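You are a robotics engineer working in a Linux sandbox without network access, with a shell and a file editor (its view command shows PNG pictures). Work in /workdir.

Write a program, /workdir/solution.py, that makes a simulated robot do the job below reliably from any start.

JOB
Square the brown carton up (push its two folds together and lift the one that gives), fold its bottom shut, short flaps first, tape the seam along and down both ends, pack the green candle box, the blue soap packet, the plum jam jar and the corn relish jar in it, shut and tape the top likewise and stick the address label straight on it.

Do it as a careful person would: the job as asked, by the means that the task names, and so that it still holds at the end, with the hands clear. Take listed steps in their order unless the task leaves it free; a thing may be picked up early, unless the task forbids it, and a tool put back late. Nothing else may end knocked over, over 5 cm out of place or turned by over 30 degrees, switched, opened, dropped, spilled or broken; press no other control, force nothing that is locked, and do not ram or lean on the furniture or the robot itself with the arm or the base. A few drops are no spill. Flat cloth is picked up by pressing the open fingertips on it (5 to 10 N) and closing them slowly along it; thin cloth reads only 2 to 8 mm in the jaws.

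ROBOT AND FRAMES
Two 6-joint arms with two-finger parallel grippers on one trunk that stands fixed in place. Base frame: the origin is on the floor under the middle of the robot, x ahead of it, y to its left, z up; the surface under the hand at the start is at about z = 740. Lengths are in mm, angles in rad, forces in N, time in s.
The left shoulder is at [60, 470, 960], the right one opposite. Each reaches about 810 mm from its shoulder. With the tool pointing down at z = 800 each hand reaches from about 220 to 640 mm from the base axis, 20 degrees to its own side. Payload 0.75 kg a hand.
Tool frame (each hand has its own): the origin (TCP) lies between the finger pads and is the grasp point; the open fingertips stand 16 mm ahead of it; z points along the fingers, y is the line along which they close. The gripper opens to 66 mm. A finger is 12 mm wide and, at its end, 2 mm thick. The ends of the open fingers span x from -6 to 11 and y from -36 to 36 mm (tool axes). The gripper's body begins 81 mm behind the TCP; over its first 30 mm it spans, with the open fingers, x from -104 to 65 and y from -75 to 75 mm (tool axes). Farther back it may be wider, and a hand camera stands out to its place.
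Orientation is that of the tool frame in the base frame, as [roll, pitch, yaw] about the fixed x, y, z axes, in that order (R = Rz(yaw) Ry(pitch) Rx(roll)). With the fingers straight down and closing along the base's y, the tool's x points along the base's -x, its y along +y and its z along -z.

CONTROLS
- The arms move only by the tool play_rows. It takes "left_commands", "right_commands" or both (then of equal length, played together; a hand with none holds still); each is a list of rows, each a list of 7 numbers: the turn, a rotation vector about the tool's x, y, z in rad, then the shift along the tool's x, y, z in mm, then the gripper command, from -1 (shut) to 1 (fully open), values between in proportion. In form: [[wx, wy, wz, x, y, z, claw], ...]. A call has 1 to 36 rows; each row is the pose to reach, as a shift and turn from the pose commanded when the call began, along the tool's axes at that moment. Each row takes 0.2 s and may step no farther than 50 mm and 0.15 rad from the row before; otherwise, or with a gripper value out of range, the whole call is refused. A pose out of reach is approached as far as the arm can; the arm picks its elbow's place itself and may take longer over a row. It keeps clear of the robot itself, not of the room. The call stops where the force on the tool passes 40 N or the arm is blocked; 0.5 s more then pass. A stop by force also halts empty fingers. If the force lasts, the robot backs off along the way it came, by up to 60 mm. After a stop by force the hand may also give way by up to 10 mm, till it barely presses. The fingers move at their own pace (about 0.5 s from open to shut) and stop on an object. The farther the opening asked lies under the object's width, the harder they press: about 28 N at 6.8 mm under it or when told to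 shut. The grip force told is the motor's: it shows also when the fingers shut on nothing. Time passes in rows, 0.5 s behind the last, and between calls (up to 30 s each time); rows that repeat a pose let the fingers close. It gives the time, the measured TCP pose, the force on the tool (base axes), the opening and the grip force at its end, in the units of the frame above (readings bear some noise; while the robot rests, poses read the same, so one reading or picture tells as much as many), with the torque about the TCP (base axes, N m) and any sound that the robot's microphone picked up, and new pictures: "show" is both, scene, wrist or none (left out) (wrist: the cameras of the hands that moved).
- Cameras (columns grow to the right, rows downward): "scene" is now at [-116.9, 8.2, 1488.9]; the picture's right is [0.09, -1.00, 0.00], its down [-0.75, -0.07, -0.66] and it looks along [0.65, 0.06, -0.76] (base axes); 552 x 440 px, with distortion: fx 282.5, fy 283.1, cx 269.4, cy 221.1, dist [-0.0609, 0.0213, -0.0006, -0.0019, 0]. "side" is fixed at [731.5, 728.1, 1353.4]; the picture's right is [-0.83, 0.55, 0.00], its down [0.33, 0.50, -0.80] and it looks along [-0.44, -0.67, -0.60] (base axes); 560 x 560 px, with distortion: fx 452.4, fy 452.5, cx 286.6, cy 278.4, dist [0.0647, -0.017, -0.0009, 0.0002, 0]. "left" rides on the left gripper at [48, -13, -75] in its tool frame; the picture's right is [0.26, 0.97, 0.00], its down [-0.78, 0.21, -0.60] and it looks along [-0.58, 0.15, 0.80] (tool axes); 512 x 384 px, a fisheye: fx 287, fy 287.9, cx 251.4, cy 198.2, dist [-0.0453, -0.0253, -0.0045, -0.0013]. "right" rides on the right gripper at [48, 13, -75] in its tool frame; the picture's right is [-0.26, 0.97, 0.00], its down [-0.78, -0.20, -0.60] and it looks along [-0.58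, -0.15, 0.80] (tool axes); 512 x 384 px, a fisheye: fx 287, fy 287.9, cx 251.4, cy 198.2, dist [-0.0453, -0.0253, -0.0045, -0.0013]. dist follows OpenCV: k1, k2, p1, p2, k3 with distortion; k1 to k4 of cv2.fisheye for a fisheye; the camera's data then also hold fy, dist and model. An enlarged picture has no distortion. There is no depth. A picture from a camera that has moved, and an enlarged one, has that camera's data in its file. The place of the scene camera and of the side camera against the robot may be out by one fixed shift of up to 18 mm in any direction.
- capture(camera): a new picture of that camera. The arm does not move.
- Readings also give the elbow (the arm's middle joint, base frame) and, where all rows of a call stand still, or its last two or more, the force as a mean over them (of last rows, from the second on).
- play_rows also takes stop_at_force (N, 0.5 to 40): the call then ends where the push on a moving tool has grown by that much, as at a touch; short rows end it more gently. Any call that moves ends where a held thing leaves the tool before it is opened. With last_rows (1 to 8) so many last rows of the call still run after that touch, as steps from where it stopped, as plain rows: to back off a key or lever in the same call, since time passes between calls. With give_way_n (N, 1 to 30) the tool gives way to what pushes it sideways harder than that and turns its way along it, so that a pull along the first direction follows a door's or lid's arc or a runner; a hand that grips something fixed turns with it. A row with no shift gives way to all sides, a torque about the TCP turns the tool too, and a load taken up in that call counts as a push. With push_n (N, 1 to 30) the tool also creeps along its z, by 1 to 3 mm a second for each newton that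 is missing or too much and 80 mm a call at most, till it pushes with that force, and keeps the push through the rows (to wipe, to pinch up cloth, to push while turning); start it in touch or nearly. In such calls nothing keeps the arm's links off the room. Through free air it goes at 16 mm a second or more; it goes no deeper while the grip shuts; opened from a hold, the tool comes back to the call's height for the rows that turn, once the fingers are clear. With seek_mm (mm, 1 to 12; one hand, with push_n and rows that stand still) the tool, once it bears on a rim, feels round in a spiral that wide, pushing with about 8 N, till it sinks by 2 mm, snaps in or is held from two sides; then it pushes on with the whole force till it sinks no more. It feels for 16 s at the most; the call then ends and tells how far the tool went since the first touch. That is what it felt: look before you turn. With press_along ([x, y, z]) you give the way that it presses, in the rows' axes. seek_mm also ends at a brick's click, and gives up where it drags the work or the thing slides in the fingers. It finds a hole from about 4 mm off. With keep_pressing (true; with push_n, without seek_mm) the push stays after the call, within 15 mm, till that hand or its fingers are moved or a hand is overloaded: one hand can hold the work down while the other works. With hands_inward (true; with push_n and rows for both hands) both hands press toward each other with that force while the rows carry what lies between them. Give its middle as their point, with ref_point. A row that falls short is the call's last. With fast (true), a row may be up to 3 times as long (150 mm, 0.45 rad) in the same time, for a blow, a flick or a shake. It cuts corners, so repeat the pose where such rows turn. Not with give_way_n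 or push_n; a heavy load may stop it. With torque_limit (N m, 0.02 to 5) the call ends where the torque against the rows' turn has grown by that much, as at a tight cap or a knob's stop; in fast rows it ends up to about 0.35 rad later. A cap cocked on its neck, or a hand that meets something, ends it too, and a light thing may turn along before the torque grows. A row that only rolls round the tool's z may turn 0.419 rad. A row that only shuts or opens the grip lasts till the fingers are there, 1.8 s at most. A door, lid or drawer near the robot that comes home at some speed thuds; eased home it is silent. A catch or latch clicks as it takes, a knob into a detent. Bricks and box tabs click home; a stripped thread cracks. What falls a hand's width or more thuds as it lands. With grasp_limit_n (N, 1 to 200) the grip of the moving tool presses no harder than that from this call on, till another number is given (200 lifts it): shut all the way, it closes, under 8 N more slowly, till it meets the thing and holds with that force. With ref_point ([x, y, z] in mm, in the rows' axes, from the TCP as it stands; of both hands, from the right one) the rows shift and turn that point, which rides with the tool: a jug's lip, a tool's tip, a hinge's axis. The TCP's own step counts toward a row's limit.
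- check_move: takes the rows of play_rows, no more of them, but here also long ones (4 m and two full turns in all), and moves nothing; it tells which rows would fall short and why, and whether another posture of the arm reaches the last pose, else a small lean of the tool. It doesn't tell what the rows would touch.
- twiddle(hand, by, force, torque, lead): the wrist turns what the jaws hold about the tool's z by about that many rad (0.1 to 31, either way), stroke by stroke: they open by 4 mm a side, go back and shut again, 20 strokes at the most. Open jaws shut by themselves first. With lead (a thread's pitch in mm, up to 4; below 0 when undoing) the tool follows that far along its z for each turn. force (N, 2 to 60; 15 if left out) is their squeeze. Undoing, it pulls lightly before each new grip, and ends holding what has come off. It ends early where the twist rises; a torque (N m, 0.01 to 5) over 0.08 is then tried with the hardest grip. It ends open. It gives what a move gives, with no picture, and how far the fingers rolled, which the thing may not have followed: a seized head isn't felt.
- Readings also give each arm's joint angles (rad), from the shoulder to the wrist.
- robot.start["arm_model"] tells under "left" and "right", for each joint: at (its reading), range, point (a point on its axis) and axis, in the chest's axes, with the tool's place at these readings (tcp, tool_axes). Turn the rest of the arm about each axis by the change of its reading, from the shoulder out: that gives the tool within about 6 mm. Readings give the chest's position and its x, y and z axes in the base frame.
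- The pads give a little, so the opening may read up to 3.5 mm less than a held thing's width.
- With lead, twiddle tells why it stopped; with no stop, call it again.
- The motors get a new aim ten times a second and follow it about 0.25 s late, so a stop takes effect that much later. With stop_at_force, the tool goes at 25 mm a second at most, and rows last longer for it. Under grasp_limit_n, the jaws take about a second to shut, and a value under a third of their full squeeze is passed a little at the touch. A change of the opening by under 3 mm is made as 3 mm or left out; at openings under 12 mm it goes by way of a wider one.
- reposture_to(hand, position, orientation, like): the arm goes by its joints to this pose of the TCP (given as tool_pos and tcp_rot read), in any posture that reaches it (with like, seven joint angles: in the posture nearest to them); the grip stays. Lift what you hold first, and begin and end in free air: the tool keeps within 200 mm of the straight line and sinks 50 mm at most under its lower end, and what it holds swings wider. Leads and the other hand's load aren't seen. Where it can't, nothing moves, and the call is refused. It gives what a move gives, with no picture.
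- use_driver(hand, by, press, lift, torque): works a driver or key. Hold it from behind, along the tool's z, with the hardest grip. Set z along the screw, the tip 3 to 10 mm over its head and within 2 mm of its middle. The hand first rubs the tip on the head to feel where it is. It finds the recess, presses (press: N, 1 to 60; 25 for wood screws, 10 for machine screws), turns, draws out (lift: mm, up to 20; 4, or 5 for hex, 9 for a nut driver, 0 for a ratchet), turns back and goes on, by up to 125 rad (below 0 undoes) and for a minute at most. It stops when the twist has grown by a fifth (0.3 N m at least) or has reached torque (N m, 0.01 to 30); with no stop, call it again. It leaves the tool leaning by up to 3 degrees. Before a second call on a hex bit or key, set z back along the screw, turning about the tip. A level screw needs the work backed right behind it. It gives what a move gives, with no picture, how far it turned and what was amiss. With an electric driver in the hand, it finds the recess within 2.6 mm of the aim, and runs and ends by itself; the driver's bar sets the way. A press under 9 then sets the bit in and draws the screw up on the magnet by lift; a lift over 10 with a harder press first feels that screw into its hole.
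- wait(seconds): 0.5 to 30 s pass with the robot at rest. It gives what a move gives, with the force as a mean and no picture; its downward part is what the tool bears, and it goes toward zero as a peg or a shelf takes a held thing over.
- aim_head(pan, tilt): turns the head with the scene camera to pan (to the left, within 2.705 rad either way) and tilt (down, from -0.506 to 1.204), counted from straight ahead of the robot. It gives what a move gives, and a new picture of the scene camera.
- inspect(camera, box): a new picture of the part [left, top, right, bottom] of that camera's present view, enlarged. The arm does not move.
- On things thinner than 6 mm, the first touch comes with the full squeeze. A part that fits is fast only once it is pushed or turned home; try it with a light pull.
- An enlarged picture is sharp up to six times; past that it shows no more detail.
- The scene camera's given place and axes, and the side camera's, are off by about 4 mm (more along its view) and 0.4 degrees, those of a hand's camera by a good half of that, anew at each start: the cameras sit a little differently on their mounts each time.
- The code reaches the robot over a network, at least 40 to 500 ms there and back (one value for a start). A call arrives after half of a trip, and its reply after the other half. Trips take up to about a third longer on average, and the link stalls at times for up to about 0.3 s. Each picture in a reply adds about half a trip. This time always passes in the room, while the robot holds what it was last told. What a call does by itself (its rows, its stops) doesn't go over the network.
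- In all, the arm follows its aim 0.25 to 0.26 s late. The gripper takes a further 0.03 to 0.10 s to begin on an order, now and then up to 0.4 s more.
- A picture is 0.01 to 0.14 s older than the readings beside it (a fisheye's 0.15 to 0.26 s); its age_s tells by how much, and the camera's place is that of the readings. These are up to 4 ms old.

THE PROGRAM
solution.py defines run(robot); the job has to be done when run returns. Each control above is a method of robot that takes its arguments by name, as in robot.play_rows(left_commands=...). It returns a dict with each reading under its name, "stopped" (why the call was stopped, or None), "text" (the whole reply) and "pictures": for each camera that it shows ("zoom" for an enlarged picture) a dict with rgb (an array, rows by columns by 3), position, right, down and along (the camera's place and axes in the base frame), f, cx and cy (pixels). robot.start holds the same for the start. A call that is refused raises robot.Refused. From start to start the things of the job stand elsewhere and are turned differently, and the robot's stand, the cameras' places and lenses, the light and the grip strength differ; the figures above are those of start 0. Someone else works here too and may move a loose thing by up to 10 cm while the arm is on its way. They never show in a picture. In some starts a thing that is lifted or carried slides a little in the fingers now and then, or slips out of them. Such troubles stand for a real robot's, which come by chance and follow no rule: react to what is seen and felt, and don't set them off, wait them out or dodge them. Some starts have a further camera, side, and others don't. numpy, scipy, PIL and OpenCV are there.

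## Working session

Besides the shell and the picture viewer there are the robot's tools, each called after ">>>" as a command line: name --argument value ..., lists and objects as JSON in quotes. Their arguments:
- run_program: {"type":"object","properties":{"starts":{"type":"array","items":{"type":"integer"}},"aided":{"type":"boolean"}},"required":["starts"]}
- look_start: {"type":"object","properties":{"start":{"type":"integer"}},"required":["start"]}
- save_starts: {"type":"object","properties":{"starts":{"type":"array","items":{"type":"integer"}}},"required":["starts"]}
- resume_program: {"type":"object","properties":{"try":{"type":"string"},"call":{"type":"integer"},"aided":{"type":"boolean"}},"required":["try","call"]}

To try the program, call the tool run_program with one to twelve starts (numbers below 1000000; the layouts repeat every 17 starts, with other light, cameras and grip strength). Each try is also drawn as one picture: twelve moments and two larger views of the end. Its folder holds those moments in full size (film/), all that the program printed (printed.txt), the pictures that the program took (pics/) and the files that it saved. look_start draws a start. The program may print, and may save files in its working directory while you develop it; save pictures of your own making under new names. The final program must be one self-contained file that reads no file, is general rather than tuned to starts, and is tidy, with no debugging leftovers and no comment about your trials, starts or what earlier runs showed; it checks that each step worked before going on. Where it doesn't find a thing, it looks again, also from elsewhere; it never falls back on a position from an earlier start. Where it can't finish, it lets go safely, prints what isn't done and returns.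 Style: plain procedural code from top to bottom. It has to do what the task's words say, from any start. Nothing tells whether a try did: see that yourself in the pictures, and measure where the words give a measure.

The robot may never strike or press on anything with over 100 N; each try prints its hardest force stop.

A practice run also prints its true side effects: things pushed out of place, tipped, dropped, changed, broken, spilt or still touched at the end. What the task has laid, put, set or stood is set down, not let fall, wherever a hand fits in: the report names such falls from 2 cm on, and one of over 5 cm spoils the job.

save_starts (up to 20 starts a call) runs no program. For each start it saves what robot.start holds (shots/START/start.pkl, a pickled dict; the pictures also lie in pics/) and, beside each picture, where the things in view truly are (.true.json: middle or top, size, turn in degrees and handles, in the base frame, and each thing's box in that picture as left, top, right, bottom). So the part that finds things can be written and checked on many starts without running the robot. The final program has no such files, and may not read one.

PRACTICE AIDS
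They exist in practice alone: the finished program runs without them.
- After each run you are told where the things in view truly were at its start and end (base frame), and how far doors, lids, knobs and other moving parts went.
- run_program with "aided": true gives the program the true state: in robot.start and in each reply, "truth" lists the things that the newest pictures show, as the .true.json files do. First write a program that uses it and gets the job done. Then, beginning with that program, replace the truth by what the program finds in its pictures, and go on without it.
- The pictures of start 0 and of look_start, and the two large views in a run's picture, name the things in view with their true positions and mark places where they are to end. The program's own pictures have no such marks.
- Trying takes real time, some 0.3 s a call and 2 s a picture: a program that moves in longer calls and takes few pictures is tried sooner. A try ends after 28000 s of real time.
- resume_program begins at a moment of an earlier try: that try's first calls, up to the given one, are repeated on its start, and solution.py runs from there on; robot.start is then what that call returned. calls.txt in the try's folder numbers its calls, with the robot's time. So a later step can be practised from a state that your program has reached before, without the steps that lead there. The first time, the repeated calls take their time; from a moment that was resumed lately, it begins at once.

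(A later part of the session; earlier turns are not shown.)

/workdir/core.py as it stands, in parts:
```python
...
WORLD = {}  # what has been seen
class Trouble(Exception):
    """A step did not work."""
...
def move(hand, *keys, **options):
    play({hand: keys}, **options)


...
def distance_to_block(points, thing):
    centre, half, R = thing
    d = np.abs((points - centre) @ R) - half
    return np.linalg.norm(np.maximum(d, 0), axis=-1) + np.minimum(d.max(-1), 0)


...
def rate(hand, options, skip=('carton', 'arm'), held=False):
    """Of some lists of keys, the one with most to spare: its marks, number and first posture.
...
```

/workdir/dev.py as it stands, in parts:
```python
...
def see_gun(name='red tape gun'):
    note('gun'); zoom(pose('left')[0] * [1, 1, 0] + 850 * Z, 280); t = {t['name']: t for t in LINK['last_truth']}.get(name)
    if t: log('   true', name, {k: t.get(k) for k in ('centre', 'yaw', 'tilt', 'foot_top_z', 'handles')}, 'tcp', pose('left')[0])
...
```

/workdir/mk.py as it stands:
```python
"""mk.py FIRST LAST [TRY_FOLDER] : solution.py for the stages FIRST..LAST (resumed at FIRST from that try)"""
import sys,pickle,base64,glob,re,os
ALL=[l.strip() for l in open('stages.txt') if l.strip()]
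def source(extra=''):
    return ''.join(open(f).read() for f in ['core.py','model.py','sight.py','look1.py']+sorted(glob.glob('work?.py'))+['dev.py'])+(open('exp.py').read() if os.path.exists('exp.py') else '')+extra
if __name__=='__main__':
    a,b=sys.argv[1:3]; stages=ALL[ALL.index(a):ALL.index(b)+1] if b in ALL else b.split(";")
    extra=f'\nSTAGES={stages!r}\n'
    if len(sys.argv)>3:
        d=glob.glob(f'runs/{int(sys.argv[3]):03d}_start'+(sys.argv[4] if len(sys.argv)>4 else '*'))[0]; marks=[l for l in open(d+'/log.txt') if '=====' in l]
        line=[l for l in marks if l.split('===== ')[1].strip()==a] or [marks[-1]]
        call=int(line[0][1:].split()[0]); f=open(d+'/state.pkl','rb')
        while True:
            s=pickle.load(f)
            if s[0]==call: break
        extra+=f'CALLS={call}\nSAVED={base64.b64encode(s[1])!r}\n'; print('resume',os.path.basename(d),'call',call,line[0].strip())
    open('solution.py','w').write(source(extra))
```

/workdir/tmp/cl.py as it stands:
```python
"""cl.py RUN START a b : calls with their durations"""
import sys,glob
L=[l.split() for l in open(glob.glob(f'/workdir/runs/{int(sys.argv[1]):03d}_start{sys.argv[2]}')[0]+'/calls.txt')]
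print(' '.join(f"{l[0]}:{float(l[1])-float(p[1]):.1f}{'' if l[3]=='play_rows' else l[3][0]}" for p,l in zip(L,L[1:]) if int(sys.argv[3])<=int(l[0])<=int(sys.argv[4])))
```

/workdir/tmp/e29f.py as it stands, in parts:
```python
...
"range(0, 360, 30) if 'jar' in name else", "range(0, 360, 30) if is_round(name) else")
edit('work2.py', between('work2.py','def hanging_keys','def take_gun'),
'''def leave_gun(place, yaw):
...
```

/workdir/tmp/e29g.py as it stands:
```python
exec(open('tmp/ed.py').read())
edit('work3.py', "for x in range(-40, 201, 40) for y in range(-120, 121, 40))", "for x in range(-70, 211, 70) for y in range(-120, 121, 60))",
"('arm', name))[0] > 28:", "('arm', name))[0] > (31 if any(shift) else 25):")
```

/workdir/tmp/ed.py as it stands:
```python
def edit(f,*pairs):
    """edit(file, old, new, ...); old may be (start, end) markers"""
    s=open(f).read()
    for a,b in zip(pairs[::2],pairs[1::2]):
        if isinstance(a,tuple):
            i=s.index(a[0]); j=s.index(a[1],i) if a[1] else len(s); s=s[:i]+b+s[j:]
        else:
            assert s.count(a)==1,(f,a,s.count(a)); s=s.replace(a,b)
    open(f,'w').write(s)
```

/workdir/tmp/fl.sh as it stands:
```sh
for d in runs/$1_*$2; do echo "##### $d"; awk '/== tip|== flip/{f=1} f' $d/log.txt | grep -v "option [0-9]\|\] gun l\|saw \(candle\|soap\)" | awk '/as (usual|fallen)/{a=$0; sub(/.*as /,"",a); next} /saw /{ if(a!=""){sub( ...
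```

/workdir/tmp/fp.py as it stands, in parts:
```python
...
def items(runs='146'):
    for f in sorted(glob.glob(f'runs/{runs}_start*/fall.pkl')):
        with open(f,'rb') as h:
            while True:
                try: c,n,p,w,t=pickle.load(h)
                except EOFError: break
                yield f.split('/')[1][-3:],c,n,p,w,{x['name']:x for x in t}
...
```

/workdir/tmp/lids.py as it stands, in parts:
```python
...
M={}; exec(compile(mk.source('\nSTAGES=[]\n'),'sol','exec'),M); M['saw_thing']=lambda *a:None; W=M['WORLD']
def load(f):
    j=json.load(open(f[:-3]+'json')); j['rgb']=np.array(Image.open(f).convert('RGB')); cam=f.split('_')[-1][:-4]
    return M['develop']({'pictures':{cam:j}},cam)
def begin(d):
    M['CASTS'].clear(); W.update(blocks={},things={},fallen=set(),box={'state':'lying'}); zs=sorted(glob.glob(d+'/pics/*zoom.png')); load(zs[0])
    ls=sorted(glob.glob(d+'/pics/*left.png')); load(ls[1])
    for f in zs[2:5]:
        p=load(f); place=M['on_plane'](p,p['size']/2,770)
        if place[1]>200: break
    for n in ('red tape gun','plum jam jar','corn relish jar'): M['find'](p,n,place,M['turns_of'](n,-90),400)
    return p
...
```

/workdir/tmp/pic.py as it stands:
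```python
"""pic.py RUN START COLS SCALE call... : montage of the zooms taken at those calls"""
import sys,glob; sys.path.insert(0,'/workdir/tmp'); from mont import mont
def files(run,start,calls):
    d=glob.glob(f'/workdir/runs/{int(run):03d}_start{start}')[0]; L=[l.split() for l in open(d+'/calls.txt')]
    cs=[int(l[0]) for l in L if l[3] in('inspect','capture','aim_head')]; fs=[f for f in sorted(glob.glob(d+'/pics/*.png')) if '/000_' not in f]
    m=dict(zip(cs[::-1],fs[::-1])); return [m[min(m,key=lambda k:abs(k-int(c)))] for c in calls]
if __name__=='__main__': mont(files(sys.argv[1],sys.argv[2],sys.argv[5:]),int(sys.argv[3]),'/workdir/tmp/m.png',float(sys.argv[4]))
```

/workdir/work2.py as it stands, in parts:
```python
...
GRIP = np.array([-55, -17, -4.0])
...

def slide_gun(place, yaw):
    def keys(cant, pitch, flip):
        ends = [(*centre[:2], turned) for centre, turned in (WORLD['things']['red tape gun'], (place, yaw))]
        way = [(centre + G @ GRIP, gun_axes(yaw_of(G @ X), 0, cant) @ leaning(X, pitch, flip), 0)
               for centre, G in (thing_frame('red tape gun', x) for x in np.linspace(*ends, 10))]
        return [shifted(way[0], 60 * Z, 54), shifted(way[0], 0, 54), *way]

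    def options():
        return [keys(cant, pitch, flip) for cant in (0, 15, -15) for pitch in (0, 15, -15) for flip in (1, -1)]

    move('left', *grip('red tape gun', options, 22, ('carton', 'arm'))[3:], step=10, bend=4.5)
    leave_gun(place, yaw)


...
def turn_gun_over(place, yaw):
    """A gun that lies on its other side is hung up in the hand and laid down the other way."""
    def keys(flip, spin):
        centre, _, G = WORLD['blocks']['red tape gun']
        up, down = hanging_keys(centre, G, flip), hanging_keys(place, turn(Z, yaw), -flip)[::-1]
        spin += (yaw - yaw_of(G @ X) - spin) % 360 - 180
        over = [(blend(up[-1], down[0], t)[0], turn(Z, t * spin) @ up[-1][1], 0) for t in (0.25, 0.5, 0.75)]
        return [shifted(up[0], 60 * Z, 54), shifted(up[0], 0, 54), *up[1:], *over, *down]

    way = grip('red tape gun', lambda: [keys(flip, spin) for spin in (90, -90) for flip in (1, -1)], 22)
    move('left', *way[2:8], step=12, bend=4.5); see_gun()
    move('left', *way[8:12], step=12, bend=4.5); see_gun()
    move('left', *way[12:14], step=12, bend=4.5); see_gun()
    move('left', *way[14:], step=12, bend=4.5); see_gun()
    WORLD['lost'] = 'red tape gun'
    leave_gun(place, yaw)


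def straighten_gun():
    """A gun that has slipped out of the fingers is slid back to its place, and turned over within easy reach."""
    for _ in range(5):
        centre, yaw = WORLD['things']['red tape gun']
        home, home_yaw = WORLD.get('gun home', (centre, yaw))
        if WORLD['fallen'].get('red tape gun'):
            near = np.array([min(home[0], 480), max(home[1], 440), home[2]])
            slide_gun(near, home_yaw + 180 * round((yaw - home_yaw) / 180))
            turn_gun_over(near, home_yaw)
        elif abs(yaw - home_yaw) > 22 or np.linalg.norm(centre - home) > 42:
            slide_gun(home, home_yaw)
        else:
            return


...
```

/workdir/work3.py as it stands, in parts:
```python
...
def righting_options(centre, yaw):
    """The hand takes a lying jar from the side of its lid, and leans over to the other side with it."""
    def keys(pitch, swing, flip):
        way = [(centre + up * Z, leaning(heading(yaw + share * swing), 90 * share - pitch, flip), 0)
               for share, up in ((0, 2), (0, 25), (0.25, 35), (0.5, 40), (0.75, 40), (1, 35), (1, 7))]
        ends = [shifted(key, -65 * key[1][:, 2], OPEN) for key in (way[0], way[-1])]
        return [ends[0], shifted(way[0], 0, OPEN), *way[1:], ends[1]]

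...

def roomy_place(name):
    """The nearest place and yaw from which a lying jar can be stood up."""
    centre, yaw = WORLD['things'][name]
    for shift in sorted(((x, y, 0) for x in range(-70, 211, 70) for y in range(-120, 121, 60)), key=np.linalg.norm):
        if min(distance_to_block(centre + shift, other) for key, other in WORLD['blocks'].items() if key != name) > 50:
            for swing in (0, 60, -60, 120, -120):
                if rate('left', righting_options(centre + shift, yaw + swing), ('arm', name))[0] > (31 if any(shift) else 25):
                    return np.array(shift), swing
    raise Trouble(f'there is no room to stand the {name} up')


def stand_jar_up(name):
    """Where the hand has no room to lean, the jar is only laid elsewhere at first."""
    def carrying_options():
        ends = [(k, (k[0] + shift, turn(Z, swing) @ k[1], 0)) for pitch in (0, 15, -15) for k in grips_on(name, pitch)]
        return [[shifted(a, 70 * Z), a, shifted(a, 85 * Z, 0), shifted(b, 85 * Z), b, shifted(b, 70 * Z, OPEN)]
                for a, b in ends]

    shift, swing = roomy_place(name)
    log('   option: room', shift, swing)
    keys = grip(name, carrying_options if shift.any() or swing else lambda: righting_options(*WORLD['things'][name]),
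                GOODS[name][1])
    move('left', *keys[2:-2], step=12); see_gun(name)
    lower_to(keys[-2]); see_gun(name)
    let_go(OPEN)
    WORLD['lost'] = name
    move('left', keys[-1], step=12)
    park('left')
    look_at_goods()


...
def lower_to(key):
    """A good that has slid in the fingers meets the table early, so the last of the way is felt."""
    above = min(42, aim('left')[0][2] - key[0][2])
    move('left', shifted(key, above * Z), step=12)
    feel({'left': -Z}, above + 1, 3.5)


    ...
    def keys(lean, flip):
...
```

```bash
cd /workdir && export OMP_NUM_THREADS=1 && python3 - <<'E'
exec(open('tmp/ed.py').read())
s=open('work3.py').read(); a=s.index('def roomy_place'); b=s.index('def stand_jar_up')
s=s[:a]+'''def roomy_place(name):
    """The least shift and turn after which a lying jar can be stood up."""
    centre, yaw = WORLD['things'][name]
    others = [other for key, other in WORLD['blocks'].items() if key != name]
    shifts = [np.array([x, y, 0]) for x in range(-140, 211, 70) for y in range(-180, 361, 60) if centre[1] + y < 700]
    for shift in sorted(shifts, key=np.linalg.norm):
        if shift.any() and min(distance_to_block(centre + shift, other) for other in others) < 50:
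            continue
        for swing in (0, 60, -60, 120, -120):
            if rate('left', righting_options(centre + shift, yaw + swing), ('arm', name))[0] > 25 + 6 * shift.any():
                return shift, swing
    raise Trouble(f'there is no room to stand the {name} up')


'''+s[b:]; open('work3.py','w').write(s)
edit('work2.py',"""    move('left', *way[2:8], step=12, bend=4.5); see_gun()
    move('left', *way[8:12], step=12, bend=4.5); see_gun()
    move('left', *way[12:14], step=12, bend=4.5); see_gun()
    move('left', *way[14:], step=12, bend=4.5); see_gun()
""","""    for part in (way[2:8], way[8:12], way[12:14], way[14:]):  # the pauses let its swinging die down
        move('left', *part, step=12, bend=4.5)
""")
edit('work3.py',"""    move('left', *keys[2:-2], step=12); see_gun(name)
    lower_to(keys[-2]); see_gun(name)
""","""    move('left', *keys[2:-2], step=12)
    lower_to(keys[-2])
""")
edit('exp.py',"near = np.array([min(home[0], 480), max(home[1], 440), home[2]])","near = np.array([min(home[0], 490), max(home[1], 470), home[2]])")
E
python3 mk.py survey "survey;calibrate;test_jars();test_gun()"
```

```text
(no output)
```

>>> run_program --starts '[271,266,265,270]' --aided true

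```text
start 271: the program ran to its end; ended at 762 s after 452 calls; force stops 1, the hardest at 59 N; side effects: none; picture: runs/147_start271/film.png
truly, at the start (base frame, mm): brown carton middle [359.0, 124.0, 742.0], turned -88.0 degrees; green candle box middle [450.0, 439.0, 760.0], turned -88.0 degrees; brown carton inside top [315.0, 122.0, 828.0], turned -88.0 degrees; blue soap packet middle [396.0, 326.0, 755.0], turned 16.0 degrees; plum jam jar middle [299.0, 486.0, 773.0], turned -104.0 degrees; corn relish jar middle [288.0, 373.0, 773.0], turned 111.0 degrees; address label middle [448.0, -246.0, 815.0], turned -77.0 degrees; brown carton back bottom flap middle [272.0, -49.0, 752.0], turned to 0.0 degrees (shut 90.0, open 0.0); brown carton back wall middle [365.0, -46.0, 752.0], turned to 178.0 degrees (shut 90.0, open 0.0); brown carton front bottom flap middle [266.0, 121.0, 742.0], turned to 0.0 degrees (shut 90.0, open 0.0); brown carton left bottom flap middle [268.0, 156.0, 749.0], turned to 0.0 degrees (shut 90.0, open 0.0); brown carton left wall middle [358.0, 159.0, 749.0], turned to 2.0 degrees (shut 90.0, open 0.0); brown carton back top flap middle [459.0, -42.0, 752.0], turned to 0.0 degrees (shut 90.0, open 0.0); brown carton front top flap middle [453.0, 127.0, 742.0], turned to 0.0 degrees (shut 90.0, open 0.0); brown carton left top flap middle [448.0, 162.0, 749.0], turned to 0.0 degrees (shut 90.0, open 0.0); red tape gun middle [585.0, 490.0, 769.0], turned -95.0 degrees
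truly, at the end (base frame, mm): green candle box middle [414.0, 447.0, 760.0], turned -103.0 degrees; brown carton inside top [315.0, 122.0, 828.0], turned -88.0 degrees; blue soap packet middle [383.0, 320.0, 755.0], turned 25.0 degrees; plum jam jar middle [297.0, 537.0, 773.0], turned -89.0 degrees; corn relish jar middle [425.0, 586.0, 773.0], turned -126.0 degrees; address label middle [448.0, -246.0, 815.0], turned -77.0 degrees; red tape gun middle [572.0, 495.0, 769.0], turned -97.0 degrees
truly, parts that move: brown carton back bottom flap turns from 90 (shut) to 0 (open) degrees: 0 at the start, 0 to 0 on the way, 0 at the end; brown carton back wall turns from 90 (shut) to 0 (open) degrees: 178 at the start, 178 to 178 on the way, 178 at the end; brown carton front bottom flap turns from 90 (shut) to 0 (open) degrees: 0 at the start, 0 to 0 on the way, 0 at the end; brown carton left bottom flap turns from 90 (shut) to 0 (open) degrees: 0 at the start, 0 to 0 on the way, 0 at the end; brown carton left wall turns from 90 (shut) to 0 (open) degrees: 2 at the start, 2 to 2 on the way, 2 at the end; brown carton back top flap turns from 90 (shut) to 0 (open) degrees: 0 at the start, 0 to 0 on the way, 0 at the end; brown carton front top flap turns from 90 (shut) to 0 (open) degrees: 0 at the start, 0 to 0 on the way, 0 at the end; brown carton left top flap turns from 90 (shut) to 0 (open) degrees: 0 at the start, 0 to 0 on the way, 0 at the end
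the left hand fell short
the left hand fell short
the left hand fell short
the left hand fell short
stopped in row 3 (left hand): the force on the tool passed its limit at 59 N (the readings are from after the stop); the commanded pose is now the measured one
done 759.2

start 266: the program ran to its end; ended at 472 s after 280 calls; force stops 0; side effects: none; picture: runs/147_start266/film.png
truly, at the start (base frame, mm): brown carton middle [322.0, 52.0, 742.0], turned -80.0 degrees; green candle box middle [359.0, 437.0, 760.0], turned -92.0 degrees; brown carton inside top [278.0, 45.0, 828.0], turned -80.0 degrees; blue soap packet middle [363.0, 340.0, 755.0], turned -1.0 degrees; plum jam jar middle [282.0, 440.0, 773.0], turned -179.0 degrees; corn relish jar middle [273.0, 312.0, 773.0], turned -25.0 degrees; address label middle [407.0, -308.0, 815.0], turned -123.0 degrees; brown carton front bottom flap middle [229.0, 37.0, 742.0], turned to 0.0 degrees (shut 90.0, open 0.0); brown carton left wall middle [316.0, 87.0, 749.0], turned to 2.0 degrees (shut 90.0, open 0.0); brown carton left bottom flap middle [227.0, 72.0, 749.0], turned to 0.0 degrees (shut 90.0, open 0.0); brown carton back wall middle [351.0, -115.0, 752.0], turned to 178.0 degrees (shut 90.0, open 0.0); brown carton back bottom flap middle [258.0, -131.0, 752.0], turned to 0.0 degrees (shut 90.0, open 0.0); red tape gun middle [517.0, 445.0, 769.0], turned -100.0 degrees; brown carton right wall middle [356.0, -150.0, 745.0], turned to 2.0 degrees (shut 90.0, open 0.0); brown carton right bottom flap middle [268.0, -165.0, 745.0], turned to -0.0 degrees (shut 90.0, open 0.0); brown carton front top flap middle [414.0, 68.0, 742.0], turned to 0.0 degrees (shut 90.0,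 open 0.0)
truly, at the end (base frame, mm): brown carton middle [322.0, 52.0, 742.0], turned -80.0 degrees; green candle box middle [361.0, 436.0, 760.0], turned -92.0 degrees; brown carton inside top [278.0, 45.0, 828.0], turned -80.0 degrees; blue soap packet middle [361.0, 340.0, 755.0], turned -2.0 degrees; plum jam jar middle [349.0, 557.0, 773.0], turned -4.0 degrees; corn relish jar middle [417.0, 257.0, 766.0], turned -131.0 degrees; address label middle [407.0, -308.0, 815.0], turned -123.0 degrees; label feeder middle [429.0, -322.0, 777.0], turned -123.0 degrees; red tape gun middle [547.0, 448.0, 767.0], turned 60.0 degrees
truly, parts that move: brown carton front bottom flap turns from 90 (shut) to 0 (open) degrees: 0 at the start, 0 to 0 on the way, 0 at the end; brown carton left wall turns from 90 (shut) to 0 (open) degrees: 2 at the start, 2 to 2 on the way, 2 at the end; brown carton left bottom flap turns from 90 (shut) to 0 (open) degrees: 0 at the start, 0 to 0 on the way, 0 at the end; brown carton back wall turns from 90 (shut) to 0 (open) degrees: 178 at the start, 178 to 178 on the way, 178 at the end; brown carton back bottom flap turns from 90 (shut) to 0 (open) degrees: 0 at the start, 0 to 0 on the way, 0 at the end; brown carton right wall turns from 90 (shut) to 0 (open) degrees: 2 at the start, 2 to 2 on the way, 2 at the end; brown carton right bottom flap turns from 90 (shut) to 0 (open) degrees: -0 at the start, -0 to -0 on the way, -0 at the end; brown carton front top flap turns from 90 (shut) to 0 (open) degrees: 0 at the start, 0 to 0 on the way, 0 at the end
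done 469.5

start 265: the program ran to its end; ended at 580 s after 272 calls; force stops 1, the hardest at 40 N; side effects: none; picture: runs/147_start265/film.png
truly, at the start (base frame, mm): brown carton middle [458.0, -57.0, 742.0], turned -93.0 degrees; green candle box middle [422.0, 253.0, 760.0], turned -20.0 degrees; brown carton inside top [413.0, -55.0, 828.0], turned -93.0 degrees; blue soap packet middle [459.0, 398.0, 755.0], turned 127.0 degrees; plum jam jar middle [347.0, 357.0, 773.0], turned 126.0 degrees; corn relish jar middle [340.0, 148.0, 773.0], turned -83.0 degrees; address label middle [463.0, -422.0, 815.0], turned -121.0 degrees; brown carton left bottom flap middle [369.0, -18.0, 749.0], turned to 0.0 degrees (shut 90.0, open 0.0); brown carton front bottom flap middle [364.0, -53.0, 742.0], turned to 0.0 degrees (shut 90.0, open 0.0); brown carton back bottom flap middle [356.0, -222.0, 752.0], turned to 0.0 degrees (shut 90.0, open 0.0); brown carton left wall middle [459.0, -22.0, 749.0], turned to 2.0 degrees (shut 90.0, open 0.0); brown carton right bottom flap middle [359.0, -258.0, 745.0], turned to -0.0 degrees (shut 90.0, open 0.0); brown carton back wall middle [450.0, -226.0, 752.0], turned to 178.0 degrees (shut 90.0, open 0.0); red tape gun middle [620.0, 272.0, 769.0], turned -94.0 degrees; brown carton right wall middle [449.0, -262.0, 745.0], turned to 2.0 degrees (shut 90.0, open 0.0); brown carton left top flap middle [549.0, -25.0, 749.0], turned to 0.0 degrees (shut 90.0, open 0.0)
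truly, at the end (base frame, mm): brown carton middle [458.0, -57.0, 742.0], turned -93.0 degrees; green candle box middle [411.0, 256.0, 760.0], turned -15.0 degrees; brown carton inside top [413.0, -55.0, 828.0], turned -93.0 degrees; blue soap packet middle [406.0, 427.0, 755.0], turned 172.0 degrees; plum jam jar middle [330.0, 342.0, 773.0], turned 128.0 degrees; corn relish jar middle [346.0, 153.0, 773.0], turned -77.0 degrees; address label middle [463.0, -422.0, 815.0], turned -121.0 degrees; red tape gun middle [352.0, 402.0, 794.0], turned -179.0 degrees; label feeder middle [485.0, -435.0, 777.0], turned -121.0 degrees; brown carton right bottom flap middle [359.0, -258.0, 745.0], turned to -0.0 degrees (shut 90.0, open 0.0)
truly, parts that move: brown carton left bottom flap turns from 90 (shut) to 0 (open) degrees: 0 at the start, 0 to 0 on the way, 0 at the end; brown carton front bottom flap turns from 90 (shut) to 0 (open) degrees: 0 at the start, 0 to 0 on the way, 0 at the end; brown carton back bottom flap turns from 90 (shut) to 0 (open) degrees: 0 at the start, 0 to 0 on the way, 0 at the end; brown carton left wall turns from 90 (shut) to 0 (open) degrees: 2 at the start, 2 to 2 on the way, 2 at the end; brown carton right bottom flap turns from 90 (shut) to 0 (open) degrees: -0 at the start, -0 to -0 on the way, -0 at the end; brown carton back wall turns from 90 (shut) to 0 (open) degrees: 178 at the start, 178 to 178 on the way, 178 at the end; brown carton right wall turns from 90 (shut) to 0 (open) degrees: 2 at the start, 2 to 2 on the way, 2 at the end; brown carton left top flap turns from 90 (shut) to 0 (open) degrees: 0 at the start, 0 to 0 on the way, 0 at the end
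done 576.5

start 270: the program ran to its end; ended at 608 s after 330 calls; force stops 2, the hardest at 59 N; side effects: none; picture: runs/147_start270/film.png
truly, at the start (base frame, mm): brown carton middle [345.0, 48.0, 742.0], turned -75.0 degrees; green candle box middle [300.0, 455.0, 760.0], turned -8.0 degrees; brown carton inside top [302.0, 36.0, 828.0], turned -75.0 degrees; blue soap packet middle [450.0, 298.0, 755.0], turned -113.0 degrees; plum jam jar middle [313.0, 335.0, 773.0], turned -75.0 degrees; corn relish jar middle [274.0, 252.0, 773.0], turned -113.0 degrees; address label middle [401.0, -343.0, 815.0], turned -126.0 degrees; brown carton back wall middle [389.0, -116.0, 752.0], turned to 178.0 degrees (shut 90.0, open 0.0); brown carton left wall middle [336.0, 81.0, 749.0], turned to 2.0 degrees (shut 90.0, open 0.0); brown carton front bottom flap middle [254.0, 23.0, 742.0], turned to 0.0 degrees (shut 90.0, open 0.0); brown carton back bottom flap middle [299.0, -141.0, 752.0], turned to 0.0 degrees (shut 90.0, open 0.0); brown carton left bottom flap middle [249.0, 58.0, 749.0], turned to 0.0 degrees (shut 90.0, open 0.0); brown carton front top flap middle [435.0, 72.0, 742.0], turned to 0.0 degrees (shut 90.0, open 0.0); brown carton right wall middle [398.0, -151.0, 745.0], turned to 2.0 degrees (shut 90.0, open 0.0); brown carton back top flap middle [480.0, -92.0, 752.0], turned to 0.0 degrees (shut 90.0, open 0.0); brown carton left top flap middle [422.0, 105.0, 749.0], turned to 0.0 degrees (shut 90.0, open 0.0)
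truly, at the end (base frame, mm): brown carton middle [345.0, 48.0, 742.0], turned -75.0 degrees; green candle box middle [300.0, 455.0, 760.0], turned -8.0 degrees; brown carton inside top [302.0, 36.0, 828.0], turned -75.0 degrees; blue soap packet middle [417.0, 255.0, 755.0], turned -116.0 degrees; plum jam jar middle [385.0, 521.0, 773.0], turned -23.0 degrees; corn relish jar middle [335.0, 227.0, 773.0], turned -119.0 degrees; address label middle [401.0, -343.0, 815.0], turned -126.0 degrees; label feeder middle [421.0, -358.0, 777.0], turned -126.0 degrees
truly, parts that move: brown carton back wall turns from 90 (shut) to 0 (open) degrees: 178 at the start, 178 to 178 on the way, 178 at the end; brown carton left wall turns from 90 (shut) to 0 (open) degrees: 2 at the start, 2 to 2 on the way, 2 at the end; brown carton front bottom flap turns from 90 (shut) to 0 (open) degrees: 0 at the start, 0 to 0 on the way, 0 at the end; brown carton back bottom flap turns from 90 (shut) to 0 (open) degrees: 0 at the start, 0 to 0 on the way, 0 at the end; brown carton left bottom flap turns from 90 (shut) to 0 (open) degrees: 0 at the start, 0 to 0 on the way, 0 at the end; brown carton front top flap turns from 90 (shut) to 0 (open) degrees: 0 at the start, 0 to 0 on the way, 0 at the end; brown carton right wall turns from 90 (shut) to 0 (open) degrees: 2 at the start, 2 to 2 on the way, 2 at the end; brown carton back top flap turns from 90 (shut) to 0 (open) degrees: 0 at the start, 0 to 0 on the way, 0 at the end
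stopped in row 4 (left hand): the force on the tool passed its limit at 52 N (the readings are from after the stop); the commanded pose is now the measured one
stopped in row 4 (left hand): the force on the tool passed its limit at 59 N (the readings are from after the stop); the commanded pose is now the measured one
done 605.8
```

```bash
cd /workdir && for s in 266 265 270; do bash tmp/fl.sh 147 $s | grep -v "^ *File\|^ *\^\|^Traceback\|^ *raise\|^ *return" | sed 's/{\[/[/; s/yaw: //; s/tilt: /t/; s/}//' | cut -c1-125 | awk 'NR==1 || /==|rouble|ends|room|fell|stopped|held/ || /match 0\.[3-9]/ || / 0\.[4-9]/' | head -60; done; sed -n '/def log_trouble/,/^def /p' dev.py
```

```text
##### runs/147_start266
[47 96.7] == tip plum jam jar
[67 132.1] == mend plum jam jar
[68 132.1] saw jam [278. 441. 65.] m 0.67 fallen [280, 439, 766], 149, t90
[68 132.1] saw jam [273. 435. 0.] m 0.61 usual [280, 439, 766], 149, t90
[68 132.1] saw jam [278. 441. 65.] m 0.67 fallen [280, 439, 766], 149, t90
[72 138.8] saw jam [280. 441. 58.] m 0.76 fallen [280, 439, 766], 149, t90
[72 138.8] ends 0.49504185 0
[73 138.8] saw jam [277. 442. 60.] m 0.77 fallen [280, 439, 766], 149, t90
[73 138.8] option: room [ 70 120 0] 0
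[76 146] saw jam [280. 443. 57.] m 0.72 fallen [280, 439, 766], 149, t90
[97 172] saw jam [346. 562. 57.] m 0.81 fallen [349, 558, 766], 148, t90
[97 172] saw jam [342. 555. 0.] m 0.62 usual [349, 558, 766], 148, t90
[97 172] saw jam [346. 562. 57.] m 0.81 fallen [349, 558, 766], 148, t90
[101 177.8] saw jam [349. 560. 59.] m 0.77 fallen [349, 558, 766], 148, t90
[101 177.8] ends 0.43668845 0
[102 177.8] saw jam [346. 562. 57.] m 0.81 fallen [349, 558, 766], 148, t90
[102 177.8] option: room [0 0 0] 0
[105 183.1] saw jam [348. 560. 58.] m 0.80 fallen [349, 558, 766], 148, t90
[124 214.1] saw jam [352. 567. 53.] m 0.59 fallen [349, 555, 773], -4, t0
[124 214.1] saw jam [345. 558. -0.] m 0.54 usual [349, 555, 773], -4, t0
[124 214.1] saw jam [352. 567. 53.] m 0.59 fallen [349, 555, 773], -4, t0
[128 219.5] saw jam [350. 556. -0.] m 0.78 usual [349, 555, 773], -4, t0
[140 235.1] == tip corn relish jar
[159 270.6] == mend corn relish jar
[160 270.6] saw relish [268. 312. 19.] m 0.81 fallen [276, 310, 766], -71, t90
[160 270.6] saw relish [268. 312. 19.] m 0.81 fallen [276, 310, 766], -71, t90
[164 278.8] saw relish [271. 308. 22.] m 0.52 fallen [276, 310, 766], -71, t90
[164 278.8] ends 0.49838796 0.14282972
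[165 278.8] saw relish [268. 312. 19.] m 0.79 fallen [276, 310, 766], -71, t90
[165 278.8] option: room [140 -60 0] -60
[168 287.8] saw relish [277. 311. 22.] m 0.55 fallen [276, 310, 766], -71, t90
[192 317.5] saw relish [411. 262. -34.] m 0.81 fallen [417, 257, 766], -131, t90
[192 317.5] saw relish [411. 262. -34.] m 0.81 fallen [417, 257, 766], -131, t90
[196 326.1] saw relish [416. 256. 0.] m 0.43 usual [417, 257, 766], -131, t90
[196 326.1] saw relish [413. 260. -38.] m 0.62 fallen [417, 257, 766], -131, t90
[196 326.1] ends 0.28066036 0.27010402
[197 326.1] saw relish [411. 262. -37.] m 0.81 fallen [417, 257, 766], -131, t90
[197 326.1] TROUBLE there is no room to stand the corn relish jar up mend:2847 take:2240 stand_jar_up:2223 roomy_place:2213
[203 338] ===== test_gun()
[203 338] == flip
[215 357.6] saw relish [411. 261. -35.] m 0.76 fallen [417, 257, 766], -131, t90
[230 393.6] saw tape [523. 468. 68.] m 0.56 fallen [519, 453, 767], 70, t175
[230 393.6] saw tape [523. 468. 68.] m 0.56 fallen [519, 453, 767], 70, t175
[234 401.1] saw tape [521. 460. 67.] m 0.76 fallen [517, 453, 767], 69, t174
[234 401.1] ends 0 03128582
[235 401.1] saw tape [520. 466. 67.] m 0.57 fallen [518, 452, 767], 69, t176
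[235 401.1] saw relish [411. 262. -37.] m 0.78 fallen [417, 257, 766], -131, t90
[235 401.1] == mend
[236 401.1] saw tape [520. 467. 67.] m 0.56 fallen [517, 453, 767], 69, t176
[236 401.1] saw relish [411. 262. -36.] m 0.78 fallen [417, 257, 766], -131, t90
[239 407.1] saw tape [519. 473. 70.] m 0.80 fallen [514, 453, 767], 69, t174
[245 416.4] saw tape [527. 466. 65.] m 0.57 fallen [524, 453, 767], 67, t176
[245 416.4] saw relish [411. 262. -37.] m 0.78 fallen [417, 257, 766], -131, t90
[248 422] saw tape [529. 471. 68.] m 0.80 fallen [524, 453, 767], 67, t176
[255 432.1] saw tape [535. 464. 63.] m 0.57 fallen [532, 451, 767], 65, t176
[255 432.1] saw relish [411. 262. -37.] m 0.77 fallen [417, 257, 766], -131, t90
[258 437.8] saw tape [538. 469. 66.] m 0.88 fallen [532, 451, 767], 65, t176
[265 447.7] saw tape [543. 462. 60.] m 0.57 fallen [540, 449, 767], 61, t176
[265 447.7] saw relish [411. 262. -35.] m 0.79 fallen [417, 257, 766], -131, t90
##### runs/147_start265
[47 111.7] == tip plum jam jar
[65 151] == mend plum jam jar
[66 151] saw jam [342. 351. 60.] m 0.75 fallen [344, 353, 766], 151, t90
[66 151] saw jam [342. 351. 60.] m 0.75 fallen [344, 353, 766], 151, t90
[70 160.1] saw jam [343. 352. 60.] m 0.73 fallen [344, 353, 766], 151, t90
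[70 160.1] ends 0.51620823 0
[71 160.1] saw jam [342. 350. 60.] m 0.78 fallen [344, 353, 766], 151, t90
[71 160.1] option: room [0 0 0] 0
[74 165.5] saw jam [342. 352. 60.] m 0.70 fallen [344, 353, 766], 151, t90
[93 199.2] saw jam [352. 356. 47.] m 0.50 fallen [347, 358, 773], 120, t0
[93 199.2] saw jam [344. 355. -0.] m 0.57 usual [347, 358, 773], 120, t0
[93 199.2] saw jam [344. 355. -0.] m 0.57 usual [347, 358, 773], 120, t0
[97 207.8] saw jam [345. 357. 0.] m 0.88 usual [347, 358, 773], 120, t0
[109 228.2] == tip corn relish jar
[129 270.9] == mend corn relish jar
[130 270.9] saw relish [339. 144. 58.] m 0.84 fallen [343, 149, 766], -30, t90
[130 270.9] saw relish [339. 144. 58.] m 0.84 fallen [343, 149, 766], -30, t90
[134 282.8] saw relish [340. 147. 58.] m 0.67 fallen [343, 149, 766], -30, t90
[134 282.8] ends 0.10860789 0.2921884
[135 282.8] saw relish [341. 147. 238.] m 0.82 fallen [343, 149, 766], -30, t90
[135 282.8] option: room [0 0 0] 0
[138 292.2] saw relish [342. 150. 241.] m 0.48 fallen [343, 149, 766], -30, t90
[158 327.1] saw relish [343. 150. 14.] m 0.56 fallen [344, 151, 773], -78, t0
[158 327.1] saw relish [339. 147. 0.] m 0.59 usual [344, 151, 773], -78, t0
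[158 327.1] saw relish [339. 147. 0.] m 0.59 usual [344, 151, 773], -78, t0
[162 338.6] saw relish [340. 150. 0.] m 0.65 usual [344, 151, 773], -78, t0
[172 358.6] ===== test_gun()
[172 358.6] == flip
[199 426.9] saw tape [527. 464. 72.] m 0.74 fallen [525, 459, 767], 76, t176
[199 426.9] saw tape [527. 464. 72.] m 0.74 fallen [525, 459, 767], 76, t176
[203 434.5] saw tape [527. 464. 73.] m 0.70 fallen [525, 459, 767], 76, t176
[203 434.5] ends 0.2401073 0044483156
[204 434.5] saw tape [527. 464. 72.] m 0.74 fallen [525, 459, 767], 76, t176
[204 434.5] == mend
[205 434.5] saw tape [527. 463. 72.] m 0.71 fallen [525, 459, 767], 76, t176
[208 441.9] saw tape [529. 461. 74.] m 0.53 fallen [525, 459, 767], 76, t176
[215 454.8] saw tape [521. 471. 74.] m 0.73 fallen [518, 467, 767], 78, t175
[218 461.5] saw tape [517. 473. 78.] m 0.60 fallen [515, 466, 767], 78, t175
[224 472.4] saw tape [515. 480. 71.] m 0.67 fallen [512, 475, 767], 75, t176
[227 479.3] saw tape [512. 482. 75.] m 0.73 fallen [509, 475, 767], 75, t176
[233 490.4] saw tape [518. 479. 70.] m 0.69 fallen [515, 474, 767], 74, t176
[236 498] saw tape [525. 516. 75.] m 0.53 fallen [515, 474, 767], 74, t176
[238 504.3] saw tape [518. 479. 70.] m 0.72 fallen [515, 474, 767], 74, t176
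[241 511.9] saw tape [523. 510. 75.] m 0.59 fallen [515, 474, 767], 74, t176
[252 533.4] saw tape [480. 444. 82.] m 0.68 fallen [479, 439, 767], 87, t176
[255 539.4] saw tape [479. 442. 85.] m 0.44 fallen [479, 439, 767], 87, t176
[262 556.3] !! [stopped in row 8 (left hand): the force on the tool passed its limit at 40 N (the readings are from after the
[262 558.6] TROUBLE stopped in row 8 (left hand): the force on the tool passed its limit at 40 N (the readings are from after
[271 576.5] ===== end
##### runs/147_start270
[49 103.6] == tip plum jam jar
[70 145.8] == mend plum jam jar
[77 151.2] saw jam [323. 341. -21.] m 0.65 fallen [319, 339, 766], 71, t90
[77 151.2] saw jam [324. 339. -0.] m 0.45 usual [319, 339, 766], 71, t90
[77 151.2] saw jam [323. 341. -21.] m 0.65 fallen [319, 339, 766], 71, t90
[81 158.4] saw jam [321. 341. -20.] m 0.59 fallen [319, 339, 766], 71, t90
[81 158.4] ends 0.51102227 0007322028
[88 164.8] saw jam [320. 339. -18.] m 0.50 fallen [319, 339, 766], 71, t90
[88 164.8] option: room [ 70 180 0] 60
[91 174.1] saw jam [321. 341. -20.] m 0.59 fallen [319, 339, 766], 71, t90
[114 202.5] saw jam [389. 518. 40.] m 0.76 fallen [388, 517, 766], 131, t90
[114 202.5] saw jam [382. 513. -0.] m 0.58 usual [388, 517, 766], 131, t90
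[114 202.5] saw jam [389. 518. 40.] m 0.76 fallen [388, 517, 766], 131, t90
[118 208.6] saw jam [390. 516. 41.] m 0.68 fallen [388, 517, 766], 131, t90
[118 208.6] ends 0.34898224 1.506287e-05
[119 208.6] saw jam [390. 518. 40.] m 0.76 fallen [388, 517, 766], 131, t90
[119 208.6] option: room [0 0 0] 0
[122 214] saw jam [390. 517. 42.] m 0.68 fallen [388, 517, 766], 131, t90
[142 244.1] saw jam [392. 522. 47.] m 0.59 fallen [386, 517, 773], -23, t0
[142 244.1] saw jam [412. 543. -0.] m 0.42 usual [386, 517, 773], -23, t0
[142 244.1] saw jam [392. 522. 47.] m 0.59 fallen [386, 517, 773], -23, t0
[146 250.2] saw jam [388. 517. 0.] m 0.88 usual [386, 517, 773], -23, t0
[161 267.6] == tip corn relish jar
[182 303.5] == mend corn relish jar
[183 303.5] saw relish [341. 230. -46.] m 0.73 fallen [340, 226, 766], -140, t90
[183 303.5] saw relish [341. 230. -46.] m 0.73 fallen [340, 226, 766], -140, t90
[187 312.7] saw relish [342. 232. -53.] m 0.57 fallen [340, 226, 766], -140, t90
[187 312.7] ends 0.37921533 0.212604
[188 312.7] saw relish [341. 230. -44.] m 0.65 fallen [340, 226, 766], -140, t90
[188 312.7] option: room [0 0 0] 0
[191 319.8] saw relish [340. 232. -52.] m 0.49 fallen [340, 226, 766], -140, t90
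[210 348.6] saw relish [342. 226. 36.] m 0.62 fallen [335, 227, 773], -119, t0
[210 348.6] saw relish [335. 228. -0.] m 0.76 usual [335, 227, 773], -119, t0
[210 348.6] saw relish [335. 228. -0.] m 0.76 usual [335, 227, 773], -119, t0
[214 356.7] saw relish [339. 229. -0.] m 0.77 usual [335, 227, 773], -119, t0
[225 373.9] ===== test_gun()
[225 373.9] == flip
[255 444.2] saw tape [462. 459. -62.] m 0.49 fallen [461, 465, 767], -67, t174
[255 444.2] saw tape [462. 459. -62.] m 0.49 fallen [461, 465, 767], -67, t174
[259 449.9] saw tape [467. 460. -64.] m 0.71 fallen [461, 466, 767], -67, t176
[259 449.9] ends 0.20833333 0.13488704
[260 449.9] saw tape [464. 460. -63.] m 0.51 fallen [463, 467, 768], -67, t174
[260 449.9] == mend
[261 449.9] saw tape [465. 463. -62.] m 0.52 fallen [461, 466, 767], -67, t176
[264 458.4] saw tape [467. 459. -70.] m 0.67 fallen [465, 469, 767], -67, t175
[266 459.5] !! [stopped in row 4 (left hand): the force on the tool passed its limit at 52 N (the readings are from after the
[269 469.3] saw tape [474. 469. -65.] m 0.57 fallen [472, 470, 767], -70, t176
[272 477.4] saw tape [480. 460. -70.] m 0.59 fallen [472, 470, 767], -70, t176
[276 479.7] !! [stopped in row 4 (left hand): the force on the tool passed its limit at 59 N (the readings are from after the
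[279 489.4] saw tape [481. 471. -67.] m 0.57 fallen [478, 472, 767], -73, t176
[284 503.2] saw tape [480. 471. -68.] m 0.53 fallen [478, 472, 767], -73, t176
[296 526.7] saw tape [487. 441. -74.] m 0.62 fallen [481, 442, 767], -79, t176
[299 532.3] saw tape [490. 438. -78.] m 0.89 fallen [484, 443, 767], -79, t176
[312 571.6] saw tape [481. 447. -81.] m 0.61 usual [477, 451, 769], -81, t0
[312 571.6] saw tape [481. 447. -81.] m 0.61 usual [477, 451, 769], -81, t0
[316 577.8] saw tape [483. 446. -80.] m 0.76 usual [477, 451, 769], -81, t0
[329 605.8] ===== end
def log_trouble(e):
    t = ' '.join(f.name + ':' + str(f.lineno) for f in traceback.extract_tb(e.__traceback__)[1:]); log('TROUBLE', repr(e) if type(e) is not Trouble else e, t)
    if DRY: print(t)
def _staged(name):
```

```bash
cd /workdir && python3 tmp/cl.py 147 266 238 244 | cut -c1-260; python3 tmp/cl.py 147 270 264 267 | cut -c1-260;  python3 tmp/cl.py 147 265 255 266 | cut -c1-260; ls runs/147_start265/pics | tail -12; ls runs/147_start265/film; python3 tmp/pic.py 147 265 4 0.62 207 217 226 240 251 254
```

```text
238:1.1w 239:0.1c 240:0.9 241:0.8 242:1.4 243:1.8 244:4.3
264:0.1c 265:1.0 266:1.5 267:1.6
255:0.4c 256:1.2 257:1.0 258:1.6 259:1.7 260:7.7 261:3.3 262:2.3 263:1.4 264:1.7 265:1.0 266:1.4
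276_left.json
276_left.png
278_zoom.json
278_zoom.png
282_left.json
282_left.png
294_zoom.json
294_zoom.png
297_left.json
297_left.png
315_scene.json
315_scene.png
00_0s.png
01_29s.png
02_52s.png
03_90s.png
04_121s.png
05_152s.png
06_190s.png
07_240s.png
08_307s.png
09_408s.png
10_505s.png
11_580s.png
```

View /workdir/tmp/m.png

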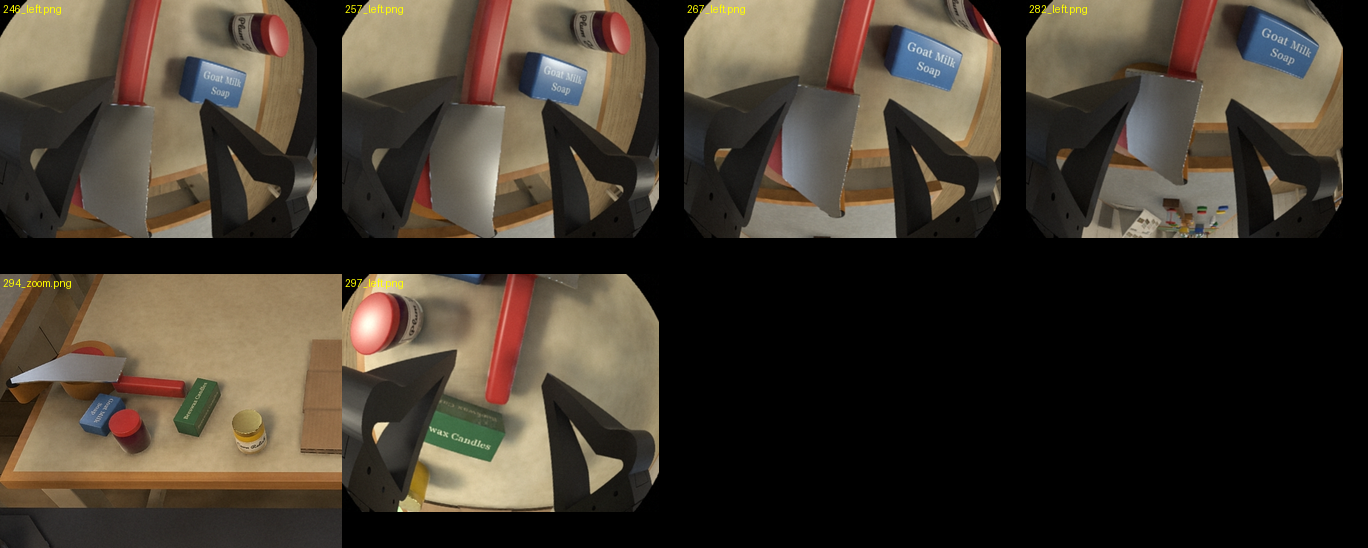

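```bash
cd /workdir && export OMP_NUM_THREADS=1 && python3 - <<'E'
import sys,json,numpy as np
exec(open('tmp/lids.py').read().split("def begin")[0])
p=load('runs/147_start265/pics/294_zoom.png'); print(M['on_plane'](p,np.array([[15,197],[100,5]])/0.62,740).round())
exec(open('tmp/ed.py').read())
edit('work2.py',"""def slide_gun(place, yaw):
    def keys(cant, pitch, flip):
""","""def slide_gun(place, yaw):
    def keys(cant, pitch, flip):
        pinch = GRIP - (25 * X if WORLD['fallen'].get('red tape gun') else 0)  # clear of the steel plate
""","way = [(centre + G @ GRIP, gun_axes","way = [(centre + G @ pinch, gun_axes")
s=open('work3.py').read(); a=s.index('def roomy_place'); b=s.index('def stand_jar_up')
s=s[:a]+'''def roomy_place(name):
    """The least shift and turn after which a lying jar can be stood up."""
    centre, yaw = WORLD['things'][name]
    others = [other for key, other in WORLD['blocks'].items() if key != name]
    farthest = max(1, WORLD['things']['red tape gun'][0][1] + 190 - centre[1])
    shifts = [np.array([x, y, 0]) for x in range(-140, 211, 70) for y in np.arange(-150, farthest, 50)]
    for needed in (25, 14):
        for shift in sorted(shifts, key=np.linalg.norm):
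            if shift.any() and min(distance_to_block(centre + shift, other) for other in others) < 50:
                continue
            for swing in (0, 60, -60, 120, -120):
                marks = rate('left', righting_options(centre + shift, yaw + swing), ('arm', name))[0]
                if marks > needed + 6 * shift.any():
                    return shift, swing
    raise Trouble(f'there is no room to stand the {name} up')


'''+s[b:]; open('work3.py','w').write(s)
E
python3 mk.py survey "survey;calibrate;test_gun()"; cat >> exp.py <<'E'
_turn_gun_over = turn_gun_over; _move = move
def turn_gun_over(*a):
    def move_(*b, **k):
        _move(*b, **k)
        if k.get('bend') == 4.5: see_gun()
    globals()['move'] = move_
    try: _turn_gun_over(*a)
    finally: globals()['move'] = _move
E
python3 mk.py survey "survey;calibrate;test_gun()"
```

```text
[[305. 553. 740.]
 [813. 560. 740.]]
```

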